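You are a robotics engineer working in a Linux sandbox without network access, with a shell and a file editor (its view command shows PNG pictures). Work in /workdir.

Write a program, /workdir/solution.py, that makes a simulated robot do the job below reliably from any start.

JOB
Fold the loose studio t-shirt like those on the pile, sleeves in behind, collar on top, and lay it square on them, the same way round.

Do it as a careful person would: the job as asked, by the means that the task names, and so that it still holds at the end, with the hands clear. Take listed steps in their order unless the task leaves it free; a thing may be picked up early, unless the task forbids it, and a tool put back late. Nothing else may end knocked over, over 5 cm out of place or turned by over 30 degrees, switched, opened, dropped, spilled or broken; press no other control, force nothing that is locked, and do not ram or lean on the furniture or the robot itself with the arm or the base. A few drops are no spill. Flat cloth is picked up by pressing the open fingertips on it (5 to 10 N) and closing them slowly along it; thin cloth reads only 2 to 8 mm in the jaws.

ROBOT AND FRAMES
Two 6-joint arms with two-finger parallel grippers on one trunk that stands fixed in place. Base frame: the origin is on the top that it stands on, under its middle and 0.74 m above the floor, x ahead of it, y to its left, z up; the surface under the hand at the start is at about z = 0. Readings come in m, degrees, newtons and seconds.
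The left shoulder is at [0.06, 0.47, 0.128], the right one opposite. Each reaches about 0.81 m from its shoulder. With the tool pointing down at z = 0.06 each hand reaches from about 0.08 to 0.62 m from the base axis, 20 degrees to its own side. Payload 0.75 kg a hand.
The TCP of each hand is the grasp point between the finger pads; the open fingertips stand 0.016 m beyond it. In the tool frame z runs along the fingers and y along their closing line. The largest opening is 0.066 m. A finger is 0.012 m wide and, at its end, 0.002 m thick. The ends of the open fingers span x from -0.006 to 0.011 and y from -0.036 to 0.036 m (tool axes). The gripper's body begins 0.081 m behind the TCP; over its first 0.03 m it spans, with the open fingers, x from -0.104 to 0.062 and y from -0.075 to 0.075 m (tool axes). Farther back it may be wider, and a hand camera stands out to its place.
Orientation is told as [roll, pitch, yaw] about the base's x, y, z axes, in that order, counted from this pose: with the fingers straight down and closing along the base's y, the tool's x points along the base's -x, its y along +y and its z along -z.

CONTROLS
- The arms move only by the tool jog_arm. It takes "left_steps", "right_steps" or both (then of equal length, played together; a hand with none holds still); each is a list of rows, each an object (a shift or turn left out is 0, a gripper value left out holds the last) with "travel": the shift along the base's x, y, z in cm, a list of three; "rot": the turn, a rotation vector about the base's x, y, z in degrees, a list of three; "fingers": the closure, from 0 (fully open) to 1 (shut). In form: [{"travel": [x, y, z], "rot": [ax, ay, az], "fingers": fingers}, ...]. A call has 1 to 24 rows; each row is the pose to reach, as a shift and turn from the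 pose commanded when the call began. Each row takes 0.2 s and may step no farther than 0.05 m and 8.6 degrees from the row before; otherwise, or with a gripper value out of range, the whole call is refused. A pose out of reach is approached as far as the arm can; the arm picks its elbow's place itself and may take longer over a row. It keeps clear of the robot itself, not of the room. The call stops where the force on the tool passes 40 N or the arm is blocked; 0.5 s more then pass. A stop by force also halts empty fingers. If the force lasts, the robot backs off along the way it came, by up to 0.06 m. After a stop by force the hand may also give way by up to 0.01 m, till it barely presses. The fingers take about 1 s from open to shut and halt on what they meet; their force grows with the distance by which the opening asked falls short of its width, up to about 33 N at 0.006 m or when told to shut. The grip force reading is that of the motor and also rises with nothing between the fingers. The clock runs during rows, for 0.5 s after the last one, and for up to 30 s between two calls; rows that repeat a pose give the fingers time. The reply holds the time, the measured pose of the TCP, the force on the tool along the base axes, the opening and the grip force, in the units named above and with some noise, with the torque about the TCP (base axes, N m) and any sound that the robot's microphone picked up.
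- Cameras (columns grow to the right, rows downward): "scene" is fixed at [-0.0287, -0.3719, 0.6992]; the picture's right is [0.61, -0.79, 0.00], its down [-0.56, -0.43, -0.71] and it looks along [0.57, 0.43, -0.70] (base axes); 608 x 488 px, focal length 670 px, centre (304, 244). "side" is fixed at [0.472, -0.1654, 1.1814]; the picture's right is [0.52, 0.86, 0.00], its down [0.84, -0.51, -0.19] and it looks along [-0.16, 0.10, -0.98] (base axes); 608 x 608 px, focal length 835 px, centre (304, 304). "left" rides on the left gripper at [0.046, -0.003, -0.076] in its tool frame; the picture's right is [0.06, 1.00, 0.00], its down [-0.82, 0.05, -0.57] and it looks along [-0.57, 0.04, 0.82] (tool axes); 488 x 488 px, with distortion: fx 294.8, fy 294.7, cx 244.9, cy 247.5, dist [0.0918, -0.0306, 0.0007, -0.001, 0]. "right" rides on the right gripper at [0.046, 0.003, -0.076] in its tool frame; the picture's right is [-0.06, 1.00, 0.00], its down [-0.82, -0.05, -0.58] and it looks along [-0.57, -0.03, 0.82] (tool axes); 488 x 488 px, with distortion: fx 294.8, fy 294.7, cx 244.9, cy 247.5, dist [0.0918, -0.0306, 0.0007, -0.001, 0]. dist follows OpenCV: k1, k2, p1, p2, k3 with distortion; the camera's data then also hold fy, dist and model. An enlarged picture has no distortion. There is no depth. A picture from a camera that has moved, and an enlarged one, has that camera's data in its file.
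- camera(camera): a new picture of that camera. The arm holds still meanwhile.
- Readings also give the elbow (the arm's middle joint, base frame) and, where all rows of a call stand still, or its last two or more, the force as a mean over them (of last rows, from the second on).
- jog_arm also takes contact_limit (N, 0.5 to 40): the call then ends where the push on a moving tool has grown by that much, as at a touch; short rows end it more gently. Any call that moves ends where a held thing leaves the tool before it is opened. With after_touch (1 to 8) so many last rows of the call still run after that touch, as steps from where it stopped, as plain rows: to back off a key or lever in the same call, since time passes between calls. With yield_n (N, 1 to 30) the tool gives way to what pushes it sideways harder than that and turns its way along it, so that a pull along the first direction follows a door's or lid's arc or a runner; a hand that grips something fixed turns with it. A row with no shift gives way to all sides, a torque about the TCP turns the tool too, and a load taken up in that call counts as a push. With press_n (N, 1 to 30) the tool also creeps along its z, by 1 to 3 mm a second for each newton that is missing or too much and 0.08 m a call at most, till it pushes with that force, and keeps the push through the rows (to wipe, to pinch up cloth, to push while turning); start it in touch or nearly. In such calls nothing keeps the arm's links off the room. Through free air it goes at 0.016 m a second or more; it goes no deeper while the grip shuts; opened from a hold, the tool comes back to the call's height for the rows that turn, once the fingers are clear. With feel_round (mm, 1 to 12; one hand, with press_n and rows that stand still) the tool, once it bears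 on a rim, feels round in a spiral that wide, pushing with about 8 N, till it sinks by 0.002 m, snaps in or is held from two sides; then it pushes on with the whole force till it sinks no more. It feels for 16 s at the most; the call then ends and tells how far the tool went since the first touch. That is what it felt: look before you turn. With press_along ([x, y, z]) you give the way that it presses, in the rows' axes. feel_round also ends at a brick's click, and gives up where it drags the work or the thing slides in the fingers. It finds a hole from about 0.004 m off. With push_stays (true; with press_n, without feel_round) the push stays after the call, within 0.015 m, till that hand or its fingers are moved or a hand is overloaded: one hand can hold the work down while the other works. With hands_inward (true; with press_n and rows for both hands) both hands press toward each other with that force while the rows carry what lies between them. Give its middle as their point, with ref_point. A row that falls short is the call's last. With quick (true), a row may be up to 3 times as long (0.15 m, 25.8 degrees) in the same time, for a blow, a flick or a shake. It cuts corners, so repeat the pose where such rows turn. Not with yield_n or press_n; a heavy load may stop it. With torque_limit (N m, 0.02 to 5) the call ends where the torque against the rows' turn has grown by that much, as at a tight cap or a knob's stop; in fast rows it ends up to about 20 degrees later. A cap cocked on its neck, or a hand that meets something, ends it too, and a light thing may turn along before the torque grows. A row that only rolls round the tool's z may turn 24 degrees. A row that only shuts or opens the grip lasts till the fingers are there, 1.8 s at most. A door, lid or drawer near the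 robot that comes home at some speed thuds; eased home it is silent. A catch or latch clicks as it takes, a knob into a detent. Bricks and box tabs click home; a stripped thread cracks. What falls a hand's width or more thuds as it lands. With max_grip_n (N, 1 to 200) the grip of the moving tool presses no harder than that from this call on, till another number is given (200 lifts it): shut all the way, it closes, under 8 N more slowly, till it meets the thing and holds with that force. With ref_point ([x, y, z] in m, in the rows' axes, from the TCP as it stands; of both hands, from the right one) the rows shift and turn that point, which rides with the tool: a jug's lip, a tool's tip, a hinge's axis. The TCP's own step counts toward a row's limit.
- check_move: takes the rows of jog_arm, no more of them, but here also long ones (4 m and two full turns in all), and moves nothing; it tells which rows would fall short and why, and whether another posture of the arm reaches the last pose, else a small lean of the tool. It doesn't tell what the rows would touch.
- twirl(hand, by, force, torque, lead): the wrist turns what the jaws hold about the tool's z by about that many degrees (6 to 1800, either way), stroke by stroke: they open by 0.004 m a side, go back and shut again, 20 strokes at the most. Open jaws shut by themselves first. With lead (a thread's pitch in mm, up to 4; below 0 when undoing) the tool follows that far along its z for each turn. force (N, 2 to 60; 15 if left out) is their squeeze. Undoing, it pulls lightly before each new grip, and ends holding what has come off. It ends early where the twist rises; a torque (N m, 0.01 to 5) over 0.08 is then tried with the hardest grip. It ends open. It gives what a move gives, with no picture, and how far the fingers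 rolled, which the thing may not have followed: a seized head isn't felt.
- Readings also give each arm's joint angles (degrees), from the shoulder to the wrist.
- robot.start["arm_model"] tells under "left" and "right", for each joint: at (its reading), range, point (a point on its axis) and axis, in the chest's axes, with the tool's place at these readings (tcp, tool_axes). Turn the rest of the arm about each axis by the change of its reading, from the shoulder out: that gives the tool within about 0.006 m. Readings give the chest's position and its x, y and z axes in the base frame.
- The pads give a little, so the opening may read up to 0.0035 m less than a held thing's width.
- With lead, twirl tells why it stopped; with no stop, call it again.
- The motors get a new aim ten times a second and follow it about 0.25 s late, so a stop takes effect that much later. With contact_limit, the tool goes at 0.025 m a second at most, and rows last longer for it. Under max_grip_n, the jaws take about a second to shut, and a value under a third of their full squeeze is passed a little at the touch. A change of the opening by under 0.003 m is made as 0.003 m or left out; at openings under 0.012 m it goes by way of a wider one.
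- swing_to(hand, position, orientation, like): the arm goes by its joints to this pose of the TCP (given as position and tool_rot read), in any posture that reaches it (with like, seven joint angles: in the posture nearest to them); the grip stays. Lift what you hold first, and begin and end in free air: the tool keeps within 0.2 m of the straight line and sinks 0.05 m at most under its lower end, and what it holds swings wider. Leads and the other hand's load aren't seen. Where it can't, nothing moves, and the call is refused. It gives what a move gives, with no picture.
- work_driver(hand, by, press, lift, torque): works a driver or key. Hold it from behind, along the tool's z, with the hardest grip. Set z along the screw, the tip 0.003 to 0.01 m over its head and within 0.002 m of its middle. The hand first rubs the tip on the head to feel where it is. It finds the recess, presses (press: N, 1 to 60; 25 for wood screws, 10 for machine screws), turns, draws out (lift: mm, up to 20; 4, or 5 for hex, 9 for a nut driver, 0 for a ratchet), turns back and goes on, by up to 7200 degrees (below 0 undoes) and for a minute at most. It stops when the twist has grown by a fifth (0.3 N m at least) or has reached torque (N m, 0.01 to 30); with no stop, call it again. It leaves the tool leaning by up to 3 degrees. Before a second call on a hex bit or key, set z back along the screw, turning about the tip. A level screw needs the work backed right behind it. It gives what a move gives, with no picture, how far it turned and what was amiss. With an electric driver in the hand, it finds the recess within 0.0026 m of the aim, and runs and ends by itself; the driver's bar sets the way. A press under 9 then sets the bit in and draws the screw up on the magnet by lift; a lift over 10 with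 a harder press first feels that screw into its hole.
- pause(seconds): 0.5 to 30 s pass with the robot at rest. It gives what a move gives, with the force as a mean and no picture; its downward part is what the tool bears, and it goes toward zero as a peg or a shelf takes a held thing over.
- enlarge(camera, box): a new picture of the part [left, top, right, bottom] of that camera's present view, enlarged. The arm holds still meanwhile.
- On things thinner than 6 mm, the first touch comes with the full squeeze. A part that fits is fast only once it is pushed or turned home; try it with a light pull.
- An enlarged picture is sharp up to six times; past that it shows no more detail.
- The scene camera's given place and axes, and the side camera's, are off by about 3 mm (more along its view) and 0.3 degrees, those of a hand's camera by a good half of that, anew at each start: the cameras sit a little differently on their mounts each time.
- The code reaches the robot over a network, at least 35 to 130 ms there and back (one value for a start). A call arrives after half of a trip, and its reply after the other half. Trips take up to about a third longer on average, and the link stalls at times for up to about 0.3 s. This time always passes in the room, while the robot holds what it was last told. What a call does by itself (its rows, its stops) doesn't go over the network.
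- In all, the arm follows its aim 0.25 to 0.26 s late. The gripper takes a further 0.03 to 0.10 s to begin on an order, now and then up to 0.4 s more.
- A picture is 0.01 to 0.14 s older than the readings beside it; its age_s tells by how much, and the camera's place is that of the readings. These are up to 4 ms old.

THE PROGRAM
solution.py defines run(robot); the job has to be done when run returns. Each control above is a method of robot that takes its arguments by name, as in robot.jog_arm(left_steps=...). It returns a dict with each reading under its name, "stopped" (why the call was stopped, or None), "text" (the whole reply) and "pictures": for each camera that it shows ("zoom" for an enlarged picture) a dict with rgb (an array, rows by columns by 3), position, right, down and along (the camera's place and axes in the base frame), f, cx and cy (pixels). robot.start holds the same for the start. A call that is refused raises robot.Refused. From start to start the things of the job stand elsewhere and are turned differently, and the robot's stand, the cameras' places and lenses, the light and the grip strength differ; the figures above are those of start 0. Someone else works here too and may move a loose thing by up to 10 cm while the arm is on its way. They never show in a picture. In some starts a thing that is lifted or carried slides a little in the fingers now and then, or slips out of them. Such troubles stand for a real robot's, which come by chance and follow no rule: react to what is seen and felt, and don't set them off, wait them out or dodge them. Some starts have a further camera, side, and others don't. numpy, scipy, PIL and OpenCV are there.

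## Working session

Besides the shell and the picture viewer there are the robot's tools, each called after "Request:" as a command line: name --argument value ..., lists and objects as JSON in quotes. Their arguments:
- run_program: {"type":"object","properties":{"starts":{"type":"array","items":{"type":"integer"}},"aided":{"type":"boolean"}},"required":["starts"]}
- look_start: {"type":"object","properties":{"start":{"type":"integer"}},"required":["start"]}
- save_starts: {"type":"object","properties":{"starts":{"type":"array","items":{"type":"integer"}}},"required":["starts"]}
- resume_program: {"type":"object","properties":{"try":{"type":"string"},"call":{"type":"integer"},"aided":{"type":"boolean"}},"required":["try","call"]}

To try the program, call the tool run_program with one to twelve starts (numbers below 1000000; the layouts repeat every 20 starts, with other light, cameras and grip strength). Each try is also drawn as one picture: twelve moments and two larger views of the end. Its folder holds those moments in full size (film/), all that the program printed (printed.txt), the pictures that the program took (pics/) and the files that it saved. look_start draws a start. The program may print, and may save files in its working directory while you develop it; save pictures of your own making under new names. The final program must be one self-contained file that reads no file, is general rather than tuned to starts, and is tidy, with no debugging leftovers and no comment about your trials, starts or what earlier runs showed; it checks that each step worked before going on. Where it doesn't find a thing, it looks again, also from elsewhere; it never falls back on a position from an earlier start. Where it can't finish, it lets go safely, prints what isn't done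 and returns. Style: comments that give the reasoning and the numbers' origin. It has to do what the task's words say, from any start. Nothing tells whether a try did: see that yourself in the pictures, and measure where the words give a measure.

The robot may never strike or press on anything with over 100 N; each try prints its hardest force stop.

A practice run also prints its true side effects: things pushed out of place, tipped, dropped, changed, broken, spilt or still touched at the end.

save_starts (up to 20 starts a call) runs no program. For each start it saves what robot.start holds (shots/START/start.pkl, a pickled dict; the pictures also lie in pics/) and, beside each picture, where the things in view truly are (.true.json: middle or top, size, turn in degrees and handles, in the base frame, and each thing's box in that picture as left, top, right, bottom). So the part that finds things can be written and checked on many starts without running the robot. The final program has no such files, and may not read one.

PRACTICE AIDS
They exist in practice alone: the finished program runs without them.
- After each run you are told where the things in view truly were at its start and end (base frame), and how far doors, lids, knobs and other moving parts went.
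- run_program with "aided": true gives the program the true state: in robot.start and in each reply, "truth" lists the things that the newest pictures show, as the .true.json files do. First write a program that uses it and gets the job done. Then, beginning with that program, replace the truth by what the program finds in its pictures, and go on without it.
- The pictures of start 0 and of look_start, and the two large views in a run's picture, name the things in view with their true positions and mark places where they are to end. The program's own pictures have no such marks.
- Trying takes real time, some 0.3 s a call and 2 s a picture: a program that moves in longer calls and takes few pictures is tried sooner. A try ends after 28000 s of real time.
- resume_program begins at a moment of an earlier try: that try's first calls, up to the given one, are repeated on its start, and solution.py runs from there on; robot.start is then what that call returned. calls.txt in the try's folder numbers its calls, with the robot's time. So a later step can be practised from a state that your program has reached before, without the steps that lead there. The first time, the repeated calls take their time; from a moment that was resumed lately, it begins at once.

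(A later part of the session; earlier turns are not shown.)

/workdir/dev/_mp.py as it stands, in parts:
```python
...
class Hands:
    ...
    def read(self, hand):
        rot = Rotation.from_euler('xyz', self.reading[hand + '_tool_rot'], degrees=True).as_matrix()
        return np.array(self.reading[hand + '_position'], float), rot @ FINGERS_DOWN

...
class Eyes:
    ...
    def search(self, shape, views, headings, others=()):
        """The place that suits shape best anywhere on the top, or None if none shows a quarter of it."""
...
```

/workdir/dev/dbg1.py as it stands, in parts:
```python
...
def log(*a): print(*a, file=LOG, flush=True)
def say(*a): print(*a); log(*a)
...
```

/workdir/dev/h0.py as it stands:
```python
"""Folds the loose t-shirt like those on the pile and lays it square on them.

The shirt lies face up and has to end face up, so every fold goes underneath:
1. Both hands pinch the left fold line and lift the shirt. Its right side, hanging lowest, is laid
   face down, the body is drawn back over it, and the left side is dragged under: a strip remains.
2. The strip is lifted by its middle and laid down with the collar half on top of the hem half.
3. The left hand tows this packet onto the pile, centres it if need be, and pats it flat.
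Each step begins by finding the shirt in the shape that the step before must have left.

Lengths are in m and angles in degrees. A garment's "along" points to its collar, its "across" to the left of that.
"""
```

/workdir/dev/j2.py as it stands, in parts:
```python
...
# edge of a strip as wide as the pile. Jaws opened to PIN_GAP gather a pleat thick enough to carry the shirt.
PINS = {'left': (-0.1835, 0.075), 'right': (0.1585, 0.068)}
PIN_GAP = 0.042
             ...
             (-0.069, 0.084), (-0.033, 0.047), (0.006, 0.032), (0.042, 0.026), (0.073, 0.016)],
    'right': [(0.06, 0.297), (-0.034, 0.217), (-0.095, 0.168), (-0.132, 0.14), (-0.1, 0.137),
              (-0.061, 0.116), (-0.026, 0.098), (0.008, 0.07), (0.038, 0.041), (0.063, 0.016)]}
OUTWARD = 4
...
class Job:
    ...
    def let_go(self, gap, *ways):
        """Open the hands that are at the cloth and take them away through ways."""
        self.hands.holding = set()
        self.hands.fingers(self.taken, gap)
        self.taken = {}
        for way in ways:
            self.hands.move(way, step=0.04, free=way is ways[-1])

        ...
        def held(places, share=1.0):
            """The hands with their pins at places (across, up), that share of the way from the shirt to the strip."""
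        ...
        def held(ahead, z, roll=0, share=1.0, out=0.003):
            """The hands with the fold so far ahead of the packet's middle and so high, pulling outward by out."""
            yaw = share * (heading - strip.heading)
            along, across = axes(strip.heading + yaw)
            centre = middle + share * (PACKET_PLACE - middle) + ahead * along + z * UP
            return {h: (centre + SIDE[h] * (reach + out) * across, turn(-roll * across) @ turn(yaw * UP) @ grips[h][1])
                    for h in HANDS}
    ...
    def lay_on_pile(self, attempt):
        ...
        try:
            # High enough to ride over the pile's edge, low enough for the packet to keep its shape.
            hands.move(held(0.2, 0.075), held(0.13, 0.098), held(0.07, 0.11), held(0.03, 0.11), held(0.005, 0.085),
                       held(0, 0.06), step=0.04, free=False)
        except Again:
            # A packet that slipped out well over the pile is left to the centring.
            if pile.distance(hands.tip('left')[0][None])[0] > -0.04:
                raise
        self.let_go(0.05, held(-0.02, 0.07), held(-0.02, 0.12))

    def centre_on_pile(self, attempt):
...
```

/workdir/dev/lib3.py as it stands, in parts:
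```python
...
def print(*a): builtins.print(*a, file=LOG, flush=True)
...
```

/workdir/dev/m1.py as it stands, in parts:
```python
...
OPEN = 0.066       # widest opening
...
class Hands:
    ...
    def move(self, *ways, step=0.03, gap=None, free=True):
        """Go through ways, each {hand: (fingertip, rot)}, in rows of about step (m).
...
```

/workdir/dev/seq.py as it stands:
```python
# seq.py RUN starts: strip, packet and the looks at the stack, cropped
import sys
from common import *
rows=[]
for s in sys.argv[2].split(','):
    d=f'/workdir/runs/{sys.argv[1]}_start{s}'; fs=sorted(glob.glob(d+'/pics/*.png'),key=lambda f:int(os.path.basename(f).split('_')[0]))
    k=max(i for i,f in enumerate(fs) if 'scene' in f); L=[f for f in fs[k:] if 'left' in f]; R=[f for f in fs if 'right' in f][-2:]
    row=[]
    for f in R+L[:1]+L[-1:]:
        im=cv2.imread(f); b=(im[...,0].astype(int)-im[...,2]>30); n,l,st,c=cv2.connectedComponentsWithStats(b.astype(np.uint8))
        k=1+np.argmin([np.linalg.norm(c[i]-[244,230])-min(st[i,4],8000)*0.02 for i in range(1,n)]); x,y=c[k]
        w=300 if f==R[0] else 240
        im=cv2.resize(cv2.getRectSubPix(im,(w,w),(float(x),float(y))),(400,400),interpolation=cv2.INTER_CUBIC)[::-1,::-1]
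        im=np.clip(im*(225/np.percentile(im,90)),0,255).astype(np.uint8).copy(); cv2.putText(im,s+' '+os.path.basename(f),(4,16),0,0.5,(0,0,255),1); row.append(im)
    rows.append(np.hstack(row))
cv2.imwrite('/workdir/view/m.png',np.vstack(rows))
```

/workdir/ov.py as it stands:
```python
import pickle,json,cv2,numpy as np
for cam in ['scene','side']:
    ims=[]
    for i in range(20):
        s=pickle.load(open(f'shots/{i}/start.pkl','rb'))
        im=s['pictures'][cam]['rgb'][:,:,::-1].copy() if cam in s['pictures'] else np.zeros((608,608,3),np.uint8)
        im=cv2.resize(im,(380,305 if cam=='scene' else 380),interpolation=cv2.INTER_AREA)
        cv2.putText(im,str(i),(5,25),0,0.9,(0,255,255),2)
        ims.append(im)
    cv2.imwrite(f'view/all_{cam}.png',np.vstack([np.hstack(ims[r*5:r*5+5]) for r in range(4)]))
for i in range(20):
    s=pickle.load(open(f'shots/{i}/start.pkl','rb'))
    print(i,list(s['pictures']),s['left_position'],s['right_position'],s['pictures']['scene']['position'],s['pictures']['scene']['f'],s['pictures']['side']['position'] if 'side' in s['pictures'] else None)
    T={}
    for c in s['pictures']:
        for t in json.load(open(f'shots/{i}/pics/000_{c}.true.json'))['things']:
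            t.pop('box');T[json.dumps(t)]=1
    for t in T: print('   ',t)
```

View /workdir/view/m.png

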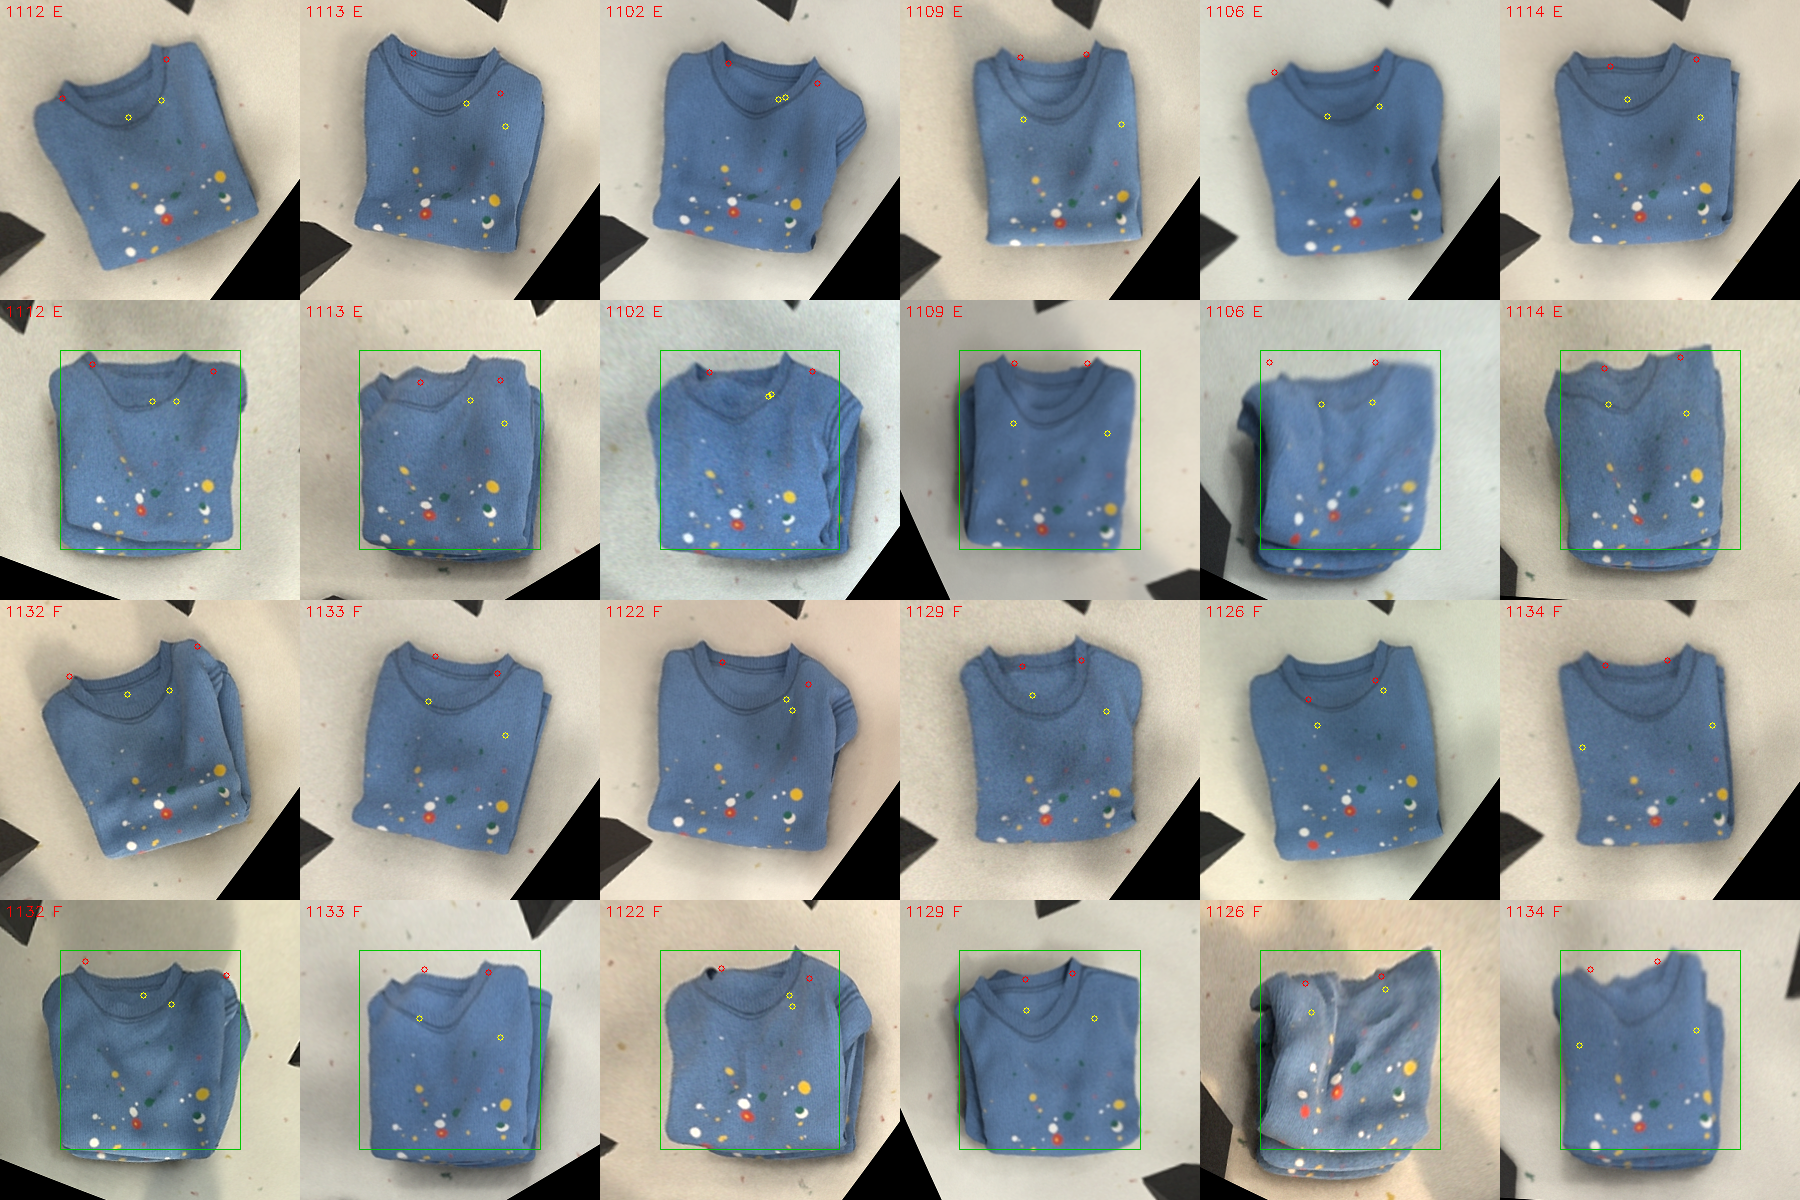

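```bash
cd /workdir/dev; python3 - <<'EOF'
import re,glob,numpy as np
np.set_printoptions(precision=2,suppress=True,linewidth=200)
rows=[]
for run in ('025','026','027','028','031'):
  for f in sorted(glob.glob(f'/workdir/runs/{run}_start*/log.txt')):
    L=open(f).read().split('\n'); st=int(f.split('start')[1].split('/')[0])
    try:
        iS=[i for i,l in enumerate(L) if l.startswith('S ')][0]; iP=[i for i,l in enumerate(L) if l.startswith('P ')][0]
        own=lambda l:np.array(re.findall(r'-?\d+',l.split('own')[1]),int)
        s,p=own(L[iS+1]),own(L[iP+1])
    except IndexError: continue
    SW=int(L[iS].split()[2]); PW=int(L[iP].split()[2]); pin=[float(x)*1000 for x in [l for l in L[iS:iP] if l.startswith('pinch')][-1].split()[1:]]
    stop=int(re.search(r'top (\d+)',L[iS+1])[1]); hd=float(re.search(r'\) (-?[\d.]+) L',L[iP+1])[1]); hs=float(re.search(r'\) (-?[\d.]+) L',L[iS+1])[1])
    rows.append([int(run),st,SW,s[9],s[8]-s[4],s[5]-s[9],s[7]-s[9],stop,pin[0],pin[1],hs,hd,p[5]-p[9],p[7]-p[9],PW,(2*p[8]-p[0]-p[2])/2])
A=np.array(rows); names='run st SW neck_v Rt_u Rt_v Lt_v stop pinL pinR hs hd P_Rt_v P_Lt_v PW slack'.split()
for tgt in ('P_Rt_v','PW','slack'):
    y=A[:,names.index(tgt)]; print(tgt,'sd %.1f'%y.std(),{n:round(float(np.corrcoef(A[:,i],y)[0,1]),2) for i,n in enumerate(names) if i>1})
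o=np.argsort(A[:,names.index('P_Rt_v')]); print(names)
for r in A[o][list(range(12))+list(range(-8,0))]: print(*['%g'%x for x in r])
X=np.c_[np.ones(len(A)),A[:,[2,5,9]]]; print(np.linalg.lstsq(X,A[:,12],rcond=None)[0], np.linalg.lstsq(X,A[:,14],rcond=None)[0], A.mean(0), A.std(0))
EOF
```

```text
P_Rt_v sd 24.3 {'SW': -0.5, 'neck_v': -0.58, 'Rt_u': -0.12, 'Rt_v': 0.74, 'Lt_v': 0.4, 'stop': -0.2, 'pinL': -0.04, 'pinR': 0.11, 'hs': -0.11, 'hd': 0.23, 'P_Rt_v': 1.0, 'P_Lt_v': 0.13, 'PW': -0.66, 'slack': -0.24}
PW sd 7.7 {'SW': 0.61, 'neck_v': 0.41, 'Rt_u': 0.08, 'Rt_v': -0.58, 'Lt_v': -0.56, 'stop': 0.02, 'pinL': -0.13, 'pinR': -0.24, 'hs': 0.23, 'hd': -0.01, 'P_Rt_v': -0.66, 'P_Lt_v': 0.21, 'PW': 1.0, 'slack': 0.22}
slack sd 14.0 {'SW': 0.08, 'neck_v': 0.16, 'Rt_u': 0.02, 'Rt_v': -0.16, 'Lt_v': -0.15, 'stop': -0.12, 'pinL': 0.05, 'pinR': -0.05, 'hs': 0.06, 'hd': -0.15, 'P_Rt_v': -0.24, 'P_Lt_v': 0.09, 'PW': 0.22, 'slack': 1.0}
['run', 'st', 'SW', 'neck_v', 'Rt_u', 'Rt_v', 'Lt_v', 'stop', 'pinL', 'pinR', 'hs', 'hd', 'P_Rt_v', 'P_Lt_v', 'PW', 'slack']
31 1122 158 5 91 40 -66 25 6.9 7.8 -0.2 -7.6 -49 -56 186 26.5
31 1113 151 2 85 48 -66 30 6.8 6.1 -0.5 -8.6 -31 -73 174 17.5
27 406 159 1 87 47 -75 27 6.1 6.7 0.6 11.8 -24 -71 173 41
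31 1102 155 4 88 44 -64 27 7.6 5.8 0.2 -10.8 -24 -31 180 20.5
28 453 154 4 90 45 -57 28 7.4 6.7 -0.1 -11.9 -19 -44 182 11.5
27 402 158 -3 90 50 -60 32 6.4 8.4 -0.2 -6.8 -9 -27 178 34.5
27 414 153 4 89 57 -67 24 7 8.1 -1.7 -0.4 -8 -78 178 0.5
27 413 150 6 75 52 -72 22 5.6 5.6 -1.8 -12.2 -1 -57 178 22
31 1114 149 2 94 57 -55 25 8.4 5 -1.8 2.1 1 -71 173 9
28 449 146 -3 88 59 -63 25 7.4 7 -0.7 0.9 1 -41 175 54.5
31 1112 162 0 90 49 -57 29 6.2 7.8 0.8 22.1 4 -33 177 13.5
31 1132 154 -7 83 63 -62 29 8.4 5.7 -0.4 18.4 4 -37 182 6.5
27 418 143 -14 89 77 -60 24 7.1 6.2 -1.2 -7.2 46 -35 174 30
28 446 156 -12 90 76 -50 23 6.8 6.5 -0.1 5.6 50 -37 168 28
26 364 149 -10 88 73 -52 25 6.7 6.7 -0.1 19.6 51 -54 160 3.5
25 333 149 -2 89 72 -60 25 6.4 8.6 -4.1 -9.2 57 -66 163 2
27 411 150 -7 90 77 -62 29 5.7 5.9 1 20.2 60 -25 171 7
31 1134 148 -3 79 72 -68 23 6.7 6.4 -1.5 5.4 65 -66 160 -0.5
28 429 136 -12 85 75 -39 28 8.4 8.8 -1.3 3.8 68 -40 152 9
25 330 136 -23 87 92 -34 26 6.2 7.2 -0.1 20.1 82 -43 158 -11
[19.6  -0.51  1.32 -0.74] [111.55   0.52  -0.2   -0.96] [ 27.4  534.35 148.77  -2.5   85.42  62.85 -59.98  25.45   7.     7.    -1.01   1.35  21.58 -52.07 169.72  21.15] [  2.06 294.75   6.05   6.85   5.62  12.5    9.64   2.26   0.78   1.03   1.25  11.53  24.32  14.74   7.69  13.99]
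```

```bash
cd /workdir/dev; python3 - <<'EOF'
import numpy as np
S={'left': [(0.018, 0.297), (-0.062, 0.217), (-0.117, 0.162), (-0.152, 0.127), (-0.119, 0.122),(-0.073, 0.097), (-0.037, 0.072), (0.003, 0.05), (0.039, 0.034), (0.07, 0.016)],
 'right': [(0.018, 0.297), (-0.062, 0.217), (-0.107, 0.172), (-0.132, 0.147), (-0.099, 0.143),(-0.058, 0.121), (-0.022, 0.102), (0.013, 0.072), (0.044, 0.042), (0.07, 0.016)]}
n=np.array([0.002,0.010])
less = [(0, 0), (0, 0), (0.5, 0.5), (1, 1), (1.15, 0.85), (1.35, 0.65), (1.5, 0.5), (1.7, 0.3), (1.85, 0.15), (2, 0)]
taut = 0.035 * np.array([1, 0.6, 0.25] + [0] * 7); low = np.array([0, 0, 0, 0, 0, 0.012, 0.024, 0.017, 0.008, 0])
A=np.array([np.array(p)-np.outer(n,d)+[0.00675+t,0]-[[0,l],[0,0]] for p,d,t,l in zip(zip(*S.values()),less,taut,low)])
print([tuple(x) for x in A[:,0].round(3).tolist()]); print([tuple(x) for x in A[:,1].round(3).tolist()])
EOF
python3 seq.py 031 1126,1106,1113
```

```text
[(0.06, 0.297), (-0.034, 0.217), (-0.103, 0.161), (-0.147, 0.125), (-0.115, 0.12), (-0.069, 0.084), (-0.033, 0.047), (0.006, 0.032), (0.042, 0.026), (0.073, 0.016)]
[(0.06, 0.297), (-0.034, 0.217), (-0.096, 0.167), (-0.135, 0.137), (-0.104, 0.134), (-0.065, 0.114), (-0.03, 0.097), (0.003, 0.069), (0.032, 0.04), (0.057, 0.016)]
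```

View /workdir/view/m.png

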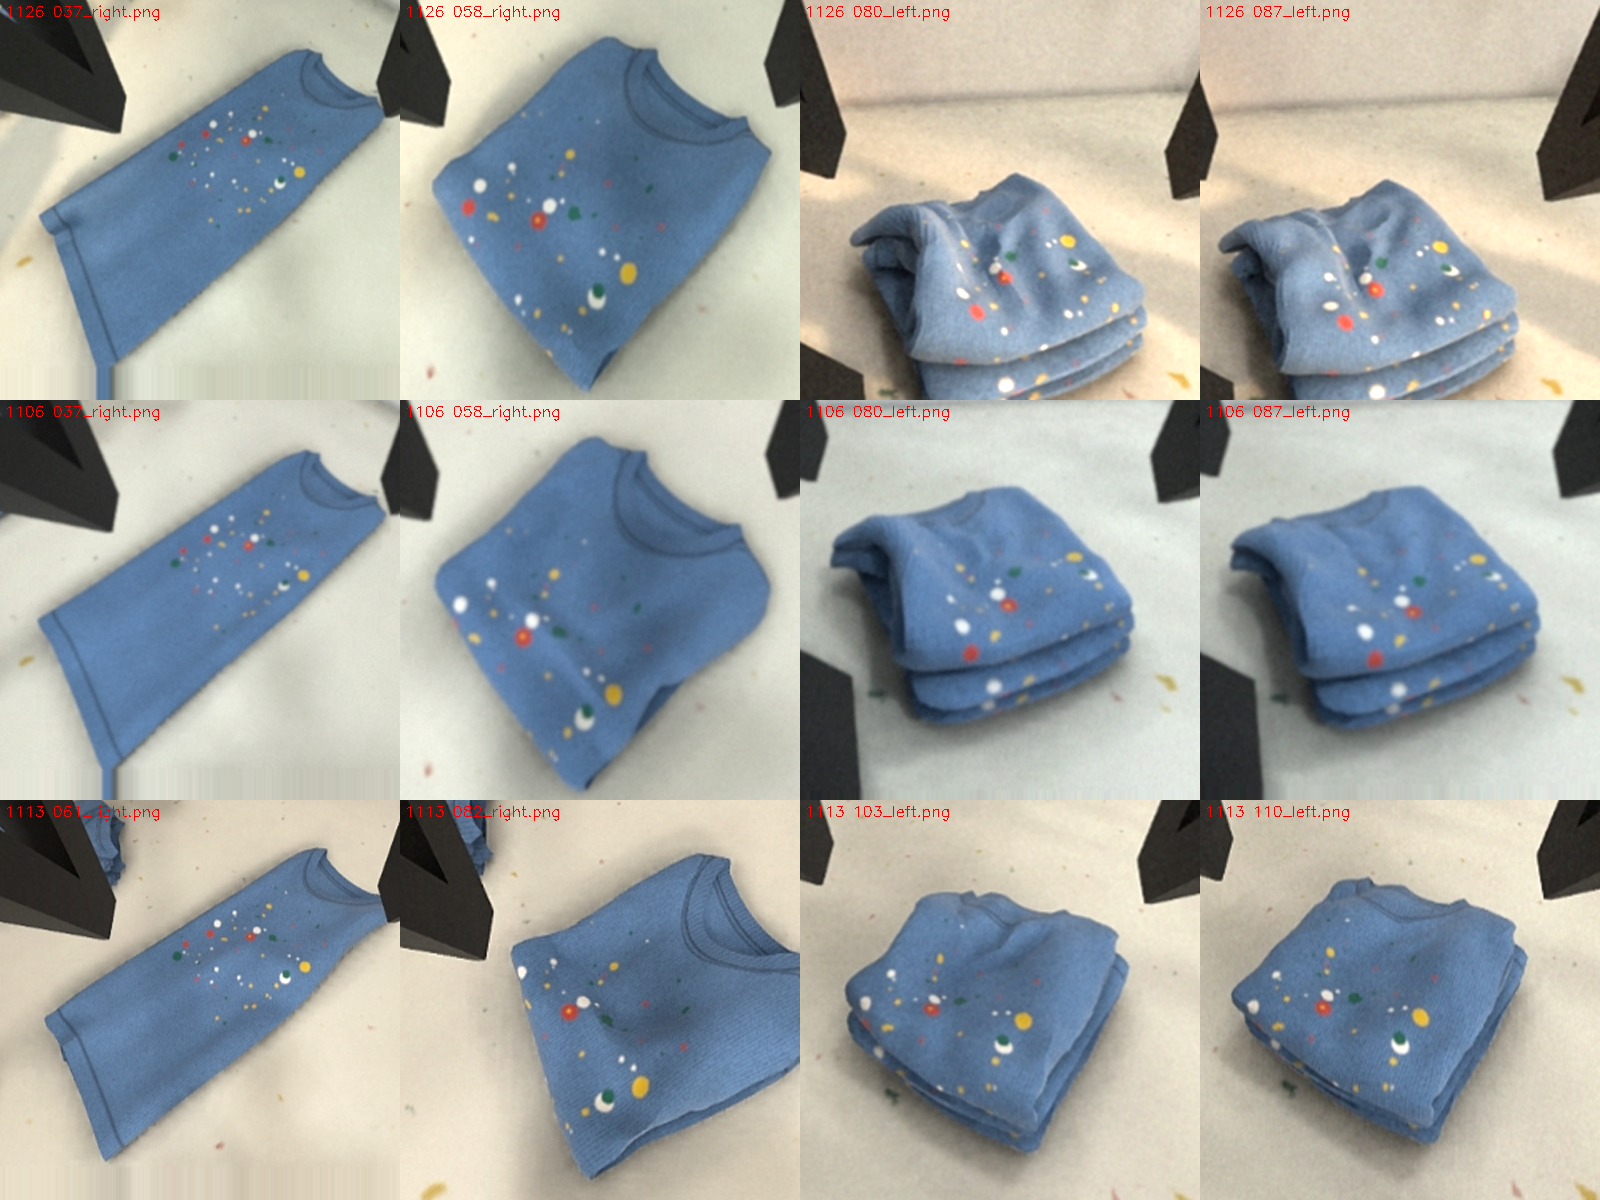

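```bash
cd /workdir/dev; python3 - <<'EOF'
s=open('j2.py').read()
s=s.replace("""    'right': [(0.06, 0.297), (-0.034, 0.217), (-0.095, 0.168), (-0.132, 0.14), (-0.1, 0.137),
              (-0.061, 0.116), (-0.026, 0.098), (0.008, 0.07), (0.038, 0.041), (0.063, 0.016)]}""",
"""    'right': [(0.06, 0.297), (-0.034, 0.217), (-0.096, 0.167), (-0.135, 0.137), (-0.104, 0.134),
              (-0.065, 0.114), (-0.03, 0.097), (0.003, 0.069), (0.032, 0.04), (0.057, 0.016)]}""")
s=s.replace("'right': (0.1585, 0.068)}","'right': (0.1585, 0.069)}")
s=s.replace("""        self.let_go(0.05, held(-0.02, 0.07), held(-0.02, 0.12))
""","""        if X['rel']:
            hands.holding = set()
            hands.move(held(-0.012, 0.064), held(-0.03, 0.068), step=0.009, gap=OPEN, free=False)
            self.let_go(OPEN, held(-0.045, 0.075), held(-0.045, 0.12))
        else:
            self.let_go(0.05, held(-0.02, 0.07), held(-0.02, 0.12))
""")
open('j2.py','w').write(s)
EOF
cat > x1.py <<'EOF'

X = dict(half=0.195, top=0.215, one=0, step=0.049, rel=0,
         down=[(0.175, 0.185), (0.1, 0.155, 4), (0.02, 0.11, 9), (-0.06, 0.042, 12)])
def vary(k):
    X['rel'] = k // 20 % 2
    say('GR'[X['rel']])
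EOF
./mk.sh h0.py m1.py p1.py j2.py dbg1.py x1.py; OMP_NUM_THREADS=1 python3 fake2.py 1202 1206 1213 1214 1212 1200 1222 1226 1233 1234 1232 1220 2>&1 | tr '\n' ';' | cut -c1-1200
```

```text
built
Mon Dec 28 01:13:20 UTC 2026
1202 104;   6 trunk left 0 [0.06  0.148 0.271];1206 105;   drawn [-0.011  0.038] 2;1213 119;1214 99;   drawn [-0.011  0.054] 6;1212 115;   drawn [-0.019  0.067] 17;   0 close 20 0.053 [ 0.239 -0.011  0.202] [ 0.489 -0.071  0.245];1200 118;1222 106;   6 trunk left 0 [0.06  0.148 0.271];1226 106;   drawn [-0.011  0.038] 2;1233 122;1234 101;   drawn [-0.011  0.054] 6;1232 117;   drawn [-0.019  0.067] 17;   0 close 20 0.053 [ 0.239 -0.011  0.202] [ 0.489 -0.071  0.245];1220 121;
```

Request:
run_program --starts '[1202,1206,1213,1214,1212,1200,1222,1226,1233,1234,1232,1220]' --aided true

```text
start 1202: the program ran to its end; ended at 119 s after 72 calls; force stops 0; side effects: none; picture: runs/032_start1202/film.png
truly, at the start (base frame, m): blue studio t-shirt middle [0.302, -0.11, 0.002], its own corners (two of the hem, then the upper outer ends) [[0.106, 0.053, 0.002], [0.088, -0.248, 0.002], [0.388, -0.346, 0.003], [0.417, 0.113, 0.003]], the middle of its top edge [0.482, -0.121, 0.002], 100% lying open; folded blue t-shirt middle [0.308, 0.332, 0.03], turned -111.0 degrees; folded blue t-shirt middle [0.307, 0.323, 0.01], turned -113.0 degrees
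truly, at the end (base frame, m): blue studio t-shirt middle [0.304, 0.335, 0.052], its own corners (two of the hem, then the upper outer ends) [[0.396, 0.339, 0.046], [0.365, 0.263, 0.047], [0.367, 0.317, 0.046], [0.349, 0.297, 0.053]], the middle of its top edge [0.399, 0.309, 0.043], 29% lying open; folded blue t-shirt middle [0.308, 0.332, 0.03], turned -111.0 degrees; folded blue t-shirt middle [0.307, 0.323, 0.01], turned -113.0 degrees
G
pinch 0.0035 0.0042
S 383 151
pinch 0.0066 0.0059
P 193 190
NOTE 88.8 stopped in row 7 (left hand): the held thing left the tool; the commanded pose i []
pinch 0.0084
seen [ -89   95   98 -101]
seen [ -90   95   88 -101]

start 1206: the program ran to its end; ended at 121 s after 72 calls; force stops 0; side effects: none; picture: runs/032_start1206/film.png
truly, at the start (base frame, m): blue studio t-shirt middle [0.32, -0.099, 0.002], its own corners (two of the hem, then the upper outer ends) [[0.107, 0.04, 0.002], [0.124, -0.261, 0.003], [0.434, -0.323, 0.003], [0.407, 0.137, 0.003]], the middle of its top edge [0.5, -0.088, 0.002], 100% lying open; folded blue t-shirt middle [0.148, 0.265, 0.03], turned -81.0 degrees; folded blue t-shirt middle [0.155, 0.263, 0.01], turned -84.0 degrees
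truly, at the end (base frame, m): blue studio t-shirt middle [0.149, 0.275, 0.054], its own corners (two of the hem, then the upper outer ends) [[0.216, 0.339, 0.042], [0.232, 0.252, 0.048], [0.188, 0.308, 0.046], [0.201, 0.232, 0.059]], the middle of its top edge [0.25, 0.282, 0.041], 28% lying open; folded blue t-shirt middle [0.148, 0.265, 0.03], turned -81.0 degrees; folded blue t-shirt middle [0.155, 0.263, 0.01], turned -84.0 degrees
G
pinch 0.0045 0.0035
S 385 155
pinch 0.007 0.0065
P 194 175
pinch 0.0085
seen [-98  82  95 -86]
seen [-97  84  96 -81]

start 1213: the program ran to its end; ended at 138 s after 93 calls; force stops 0; side effects: none; picture: runs/032_start1213/film.png
truly, at the start (base frame, m): blue studio t-shirt middle [0.398, -0.153, 0.002], its own corners (two of the hem, then the upper outer ends) [[0.187, -0.01, 0.002], [0.199, -0.311, 0.002], [0.507, -0.379, 0.003], [0.49, 0.081, 0.003]], the middle of its top edge [0.578, -0.146, 0.002], 100% lying open; folded blue t-shirt middle [0.223, 0.242, 0.03], turned -113.0 degrees; folded blue t-shirt middle [0.222, 0.233, 0.01], turned -116.0 degrees
truly, at the end (base frame, m): blue studio t-shirt middle [0.222, 0.242, 0.054], its own corners (two of the hem, then the upper outer ends) [[0.3, 0.251, 0.042], [0.294, 0.183, 0.048], [0.281, 0.246, 0.059], [0.227, 0.174, 0.058]], the middle of its top edge [0.308, 0.207, 0.045], 26% lying open; folded blue t-shirt middle [0.223, 0.242, 0.03], turned -113.0 degrees; folded blue t-shirt middle [0.222, 0.233, 0.01], turned -116.0 degrees
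G
pinch 0.003 0.0073
pinch 0.004 0.004
S 384 149
pinch 0.0066 0.0063
P 194 166
pinch 0.0089
seen [-84  97  87 -94]
seen [-85  97  80 -94]

start 1214: the program ran to its end; ended at 110 s after 72 calls; force stops 0; side effects: none; picture: runs/032_start1214/film.png
truly, at the start (base frame, m): blue studio t-shirt middle [0.392, -0.082, 0.002], its own corners (two of the hem, then the upper outer ends) [[0.174, 0.05, 0.002], [0.201, -0.25, 0.002], [0.513, -0.302, 0.003], [0.471, 0.157, 0.003]], the middle of its top edge [0.571, -0.065, 0.002], 100% lying open; folded blue t-shirt middle [0.196, 0.229, 0.03], turned -86.0 degrees; folded blue t-shirt middle [0.203, 0.223, 0.01], turned -89.0 degrees
truly, at the end (base frame, m): blue studio t-shirt middle [0.187, 0.234, 0.054], its own corners (two of the hem, then the upper outer ends) [[0.256, 0.268, 0.046], [0.273, 0.207, 0.046], [0.225, 0.271, 0.051], [0.246, 0.187, 0.058]], the middle of its top edge [0.288, 0.238, 0.042], 26% lying open; folded blue t-shirt middle [0.196, 0.229, 0.03], turned -86.0 degrees; folded blue t-shirt middle [0.203, 0.223, 0.01], turned -89.0 degrees; measuring jug middle [0.538, -0.72, 0.243], turned -90.0 degrees
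G
pinch 0.0039 0.0042
S 383 152
pinch 0.007 0.0073
P 198 159
NOTE 85.0 stopped in row 6 (left hand): the held thing left the tool; the commanded pose i []
pinch 0.0104
seen [-89  89  80 -81]
seen [-89  85  84 -81]

start 1212: the program ran to its end; ended at 133 s after 91 calls; force stops 0; side effects: none; picture: runs/032_start1212/film.png
truly, at the start (base frame, m): blue studio t-shirt middle [0.37, -0.194, 0.002], its own corners (two of the hem, then the upper outer ends) [[0.149, -0.068, 0.002], [0.183, -0.368, 0.002], [0.496, -0.411, 0.003], [0.444, 0.046, 0.003]], the middle of its top edge [0.549, -0.174, 0.002], 100% lying open; folded blue t-shirt middle [0.264, 0.213, 0.03], turned -59.0 degrees; folded blue t-shirt middle [0.271, 0.21, 0.01], turned -62.0 degrees
truly, at the end (base frame, m): blue studio t-shirt middle [0.261, 0.206, 0.052], its own corners (two of the hem, then the upper outer ends) [[0.301, 0.282, 0.045], [0.357, 0.195, 0.045], [0.27, 0.263, 0.051], [0.332, 0.231, 0.046]], the middle of its top edge [0.353, 0.257, 0.042], 31% lying open; folded blue t-shirt middle [0.265, 0.21, 0.03], turned -60.0 degrees; folded blue t-shirt middle [0.272, 0.207, 0.01], turned -62.0 degrees
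G
pinch 0.0018 0.0032
pinch 0.0038 0.0036
S 384 148
pinch 0.0062 0.0062
P 195 173
NOTE 107.3 stopped in row 8 (left hand): the held thing left the tool; the commanded pose i []
pinch 0.0087
seen [-97  85  97 -91]
seen [-97  85  99 -90]

start 1200: the program ran to its end; ended at 142 s after 93 calls; force stops 0; side effects: none; picture: runs/032_start1200/film.png
truly, at the start (base frame, m): blue studio t-shirt middle [0.431, -0.164, 0.002], its own corners (two of the hem, then the upper outer ends) [[0.192, -0.079, 0.002], [0.279, -0.367, 0.002], [0.595, -0.355, 0.003], [0.462, 0.086, 0.003]], the middle of its top edge [0.604, -0.112, 0.002], 100% lying open; folded blue t-shirt middle [0.231, 0.238, 0.03], turned -111.0 degrees; folded blue t-shirt middle [0.231, 0.229, 0.01], turned -114.0 degrees
truly, at the end (base frame, m): blue studio t-shirt middle [0.225, 0.242, 0.054], its own corners (two of the hem, then the upper outer ends) [[0.317, 0.283, 0.042], [0.301, 0.177, 0.046], [0.267, 0.3, 0.057], [0.259, 0.176, 0.055]], the middle of its top edge [0.31, 0.187, 0.044], 25% lying open; folded blue t-shirt middle [0.231, 0.238, 0.03], turned -111.0 degrees; folded blue t-shirt middle [0.231, 0.229, 0.01], turned -114.0 degrees
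G
pinch 0.0034 0.0074
pinch 0.0047 0.0037
S 387 135
pinch 0.0071 0.0068
P 191 156
pinch 0.0109
seen [-82 116  83 -90]
seen [-84 109  83 -92]

start 1222: the program ran to its end; ended at 121 s after 73 calls; force stops 0; side effects: none; picture: runs/032_start1222/film.png
truly, at the start (base frame, m): blue studio t-shirt middle [0.302, -0.11, 0.002], its own corners (two of the hem, then the upper outer ends) [[0.106, 0.053, 0.002], [0.088, -0.248, 0.002], [0.388, -0.346, 0.003], [0.417, 0.113, 0.003]], the middle of its top edge [0.482, -0.121, 0.002], 100% lying open; folded blue t-shirt middle [0.308, 0.332, 0.03], turned -111.0 degrees; folded blue t-shirt middle [0.307, 0.323, 0.01], turned -113.0 degrees
truly, at the end (base frame, m): blue studio t-shirt middle [0.302, 0.341, 0.052], its own corners (two of the hem, then the upper outer ends) [[0.397, 0.364, 0.043], [0.344, 0.26, 0.05], [0.358, 0.308, 0.048], [0.352, 0.296, 0.051]], the middle of its top edge [0.406, 0.311, 0.043], 31% lying open; folded blue t-shirt middle [0.308, 0.332, 0.03], turned -111.0 degrees; folded blue t-shirt middle [0.307, 0.323, 0.01], turned -113.0 degrees
R
pinch 0.0045 0.0039
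S 378 158
pinch 0.0075 0.0063
P 196 184
pinch 0.0102
seen [-92  98 102 -96]
seen [-96  97  98 -94]

start 1226: the program ran to its end; ended at 129 s after 73 calls; force stops 0; side effects: none; picture: runs/032_start1226/film.png
truly, at the start (base frame, m): blue studio t-shirt middle [0.32, -0.099, 0.002], its own corners (two of the hem, then the upper outer ends) [[0.107, 0.04, 0.002], [0.124, -0.261, 0.003], [0.434, -0.323, 0.003], [0.407, 0.137, 0.003]], the middle of its top edge [0.5, -0.088, 0.002], 100% lying open; folded blue t-shirt middle [0.148, 0.265, 0.03], turned -81.0 degrees; folded blue t-shirt middle [0.155, 0.263, 0.01], turned -84.0 degrees
truly, at the end (base frame, m): blue studio t-shirt middle [0.152, 0.276, 0.052], its own corners (two of the hem, then the upper outer ends) [[0.226, 0.338, 0.045], [0.231, 0.22, 0.049], [0.209, 0.277, 0.047], [0.2, 0.256, 0.051]], the middle of its top edge [0.253, 0.307, 0.034], 32% lying open; folded blue t-shirt middle [0.148, 0.265, 0.03], turned -81.0 degrees; folded blue t-shirt middle [0.155, 0.263, 0.01], turned -84.0 degrees
R
pinch 0.0037 0.0039
S 382 157
pinch 0.0084 0.0058
P 198 188
pinch 0.0075
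seen [-95  89 105 -94]
seen [-95  82 107 -93]

start 1233: the program ran to its end; ended at 150 s after 94 calls; force stops 0; side effects: none; picture: runs/032_start1233/film.png
truly, at the start (base frame, m): blue studio t-shirt middle [0.398, -0.153, 0.002], its own corners (two of the hem, then the upper outer ends) [[0.187, -0.01, 0.002], [0.199, -0.311, 0.002], [0.507, -0.379, 0.003], [0.49, 0.081, 0.003]], the middle of its top edge [0.578, -0.146, 0.002], 100% lying open; folded blue t-shirt middle [0.223, 0.242, 0.03], turned -113.0 degrees; folded blue t-shirt middle [0.222, 0.233, 0.01], turned -116.0 degrees
truly, at the end (base frame, m): blue studio t-shirt middle [0.212, 0.244, 0.053], its own corners (two of the hem, then the upper outer ends) [[0.309, 0.249, 0.043], [0.269, 0.172, 0.051], [0.266, 0.229, 0.05], [0.236, 0.193, 0.066]], the middle of its top edge [0.302, 0.217, 0.042], 29% lying open; folded blue t-shirt middle [0.223, 0.242, 0.03], turned -113.0 degrees; folded blue t-shirt middle [0.222, 0.233, 0.01], turned -116.0 degrees
R
pinch 0.0019 0.0053
pinch 0.0035 0.0039
S 385 151
pinch 0.0081 0.0068
P 193 175
pinch 0.0071
seen [-78 104  99 -98]
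seen [ -83   96   92 -100]

start 1234: the program ran to its end; ended at 120 s after 73 calls; force stops 0; side effects: none; picture: runs/032_start1234/film.png
truly, at the start (base frame, m): blue studio t-shirt middle [0.392, -0.082, 0.002], its own corners (two of the hem, then the upper outer ends) [[0.174, 0.05, 0.002], [0.201, -0.25, 0.002], [0.513, -0.302, 0.003], [0.471, 0.157, 0.003]], the middle of its top edge [0.571, -0.065, 0.002], 100% lying open; folded blue t-shirt middle [0.196, 0.229, 0.03], turned -86.0 degrees; folded blue t-shirt middle [0.203, 0.223, 0.01], turned -89.0 degrees
truly, at the end (base frame, m): blue studio t-shirt middle [0.175, 0.255, 0.053], its own corners (two of the hem, then the upper outer ends) [[0.254, 0.31, 0.052], [0.278, 0.21, 0.046], [0.221, 0.301, 0.057], [0.204, 0.201, 0.054]], the middle of its top edge [0.273, 0.271, 0.044], 26% lying open; folded blue t-shirt middle [0.196, 0.229, 0.03], turned -86.0 degrees; folded blue t-shirt middle [0.203, 0.223, 0.01], turned -89.0 degrees; measuring jug middle [0.538, -0.72, 0.243], turned -90.0 degrees
R
pinch 0.004 0.004
S 387 146
pinch 0.0065 0.0084
P 198 162
pinch 0.0107
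seen [-92  79 102 -80]
seen [-97  78 108 -79]

start 1232: the program ran to its end; ended at 136 s after 92 calls; force stops 0; side effects: none; picture: runs/032_start1232/film.png
truly, at the start (base frame, m): blue studio t-shirt middle [0.37, -0.194, 0.002], its own corners (two of the hem, then the upper outer ends) [[0.149, -0.068, 0.002], [0.183, -0.368, 0.002], [0.496, -0.411, 0.003], [0.444, 0.046, 0.003]], the middle of its top edge [0.549, -0.174, 0.002], 100% lying open; folded blue t-shirt middle [0.264, 0.213, 0.03], turned -59.0 degrees; folded blue t-shirt middle [0.271, 0.21, 0.01], turned -62.0 degrees
truly, at the end (base frame, m): blue studio t-shirt middle [0.259, 0.213, 0.051], its own corners (two of the hem, then the upper outer ends) [[0.317, 0.282, 0.045], [0.352, 0.207, 0.045], [0.303, 0.27, 0.051], [0.326, 0.197, 0.056]], the middle of its top edge [0.342, 0.272, 0.042], 29% lying open; folded blue t-shirt middle [0.264, 0.213, 0.03], turned -59.0 degrees; folded blue t-shirt middle [0.271, 0.21, 0.01], turned -62.0 degrees
R
pinch 0.0028 0.0032
pinch 0.0036 0.004
S 386 147
pinch 0.0064 0.006
P 195 169
pinch 0.0072
seen [-90  96  96 -82]
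seen [-90  93  99 -82]

start 1220: the program ran to its end; ended at 141 s after 94 calls; force stops 0; side effects: none; picture: runs/032_start1220/film.png
truly, at the start (base frame, m): blue studio t-shirt middle [0.431, -0.164, 0.002], its own corners (two of the hem, then the upper outer ends) [[0.192, -0.079, 0.002], [0.279, -0.367, 0.002], [0.595, -0.355, 0.003], [0.462, 0.086, 0.003]], the middle of its top edge [0.604, -0.112, 0.002], 100% lying open; folded blue t-shirt middle [0.231, 0.238, 0.03], turned -111.0 degrees; folded blue t-shirt middle [0.231, 0.229, 0.01], turned -114.0 degrees
truly, at the end (base frame, m): blue studio t-shirt middle [0.227, 0.245, 0.054], its own corners (two of the hem, then the upper outer ends) [[0.301, 0.274, 0.043], [0.285, 0.192, 0.045], [0.284, 0.259, 0.052], [0.287, 0.188, 0.058]], the middle of its top edge [0.32, 0.203, 0.042], 28% lying open; folded blue t-shirt middle [0.231, 0.238, 0.03], turned -111.0 degrees; folded blue t-shirt middle [0.231, 0.229, 0.01], turned -114.0 degrees
R
pinch 0.0039 0.0051
pinch 0.0035 0.0039
S 385 150
pinch 0.0086 0.0066
P 197 171
pinch 0.0097
seen [-84  90  92 -88]
seen [-86  89  95 -88]
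```

```bash
cd /workdir/dev; python3 hm.py 032; python3 ov.py 032 1202,1206,1213,1214,1212,1200,1222,1226,1233,1234,1232,1220 0.15 right:packet0:0.34,-0.05,0.02 left:-1:P 2>/dev/null
```

```text
          L   W  hemL hemR | strip Rtip  Ltip | packet Rtip  Ltip | top final
1200    191  156   18    7   94   80   79  -57   76  101   44  -24   45   88
1202    193  190   15   21   89   63   77  -55   39   -5   46  -33   37   71
1206    194  175   23   30   88   59   76  -70   64   27   54  -55   41   80
1212    195  173   33   23   84   64   74  -59   69   53   32   -6   35   70
1213    194  166    4   22   87   60   79  -62   49   19   62  -68   36   73
1214    198  159   36   19   91   64   74  -69   62   34   45  -49   35   76
032G    194  169   21   20   88   65   76  -62   59   38   47  -39   38   76  <- mean 6
1220    197  171   41   37   83   68   71  -66   60   38   29  -28   39   78
1222    196  184   21   41   91   52   75  -56   47  -18   42  -39   44   74
1226    198  188   23   37   93   44  109  -40   53  -20   53  -42   39   73
1232    195  169   18   22   84   56   77  -68   37   15   47  -61   34   68
1233    193  175    7   23   82   58   79  -65   52   -3   54  -58   39   72
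1234    198  162   13    6   91   69   81  -43   48   36   77  -62   41   73
032R    196  174   20   27   87   57   82  -56   49    8   50  -48   39   73  <- mean 6
```

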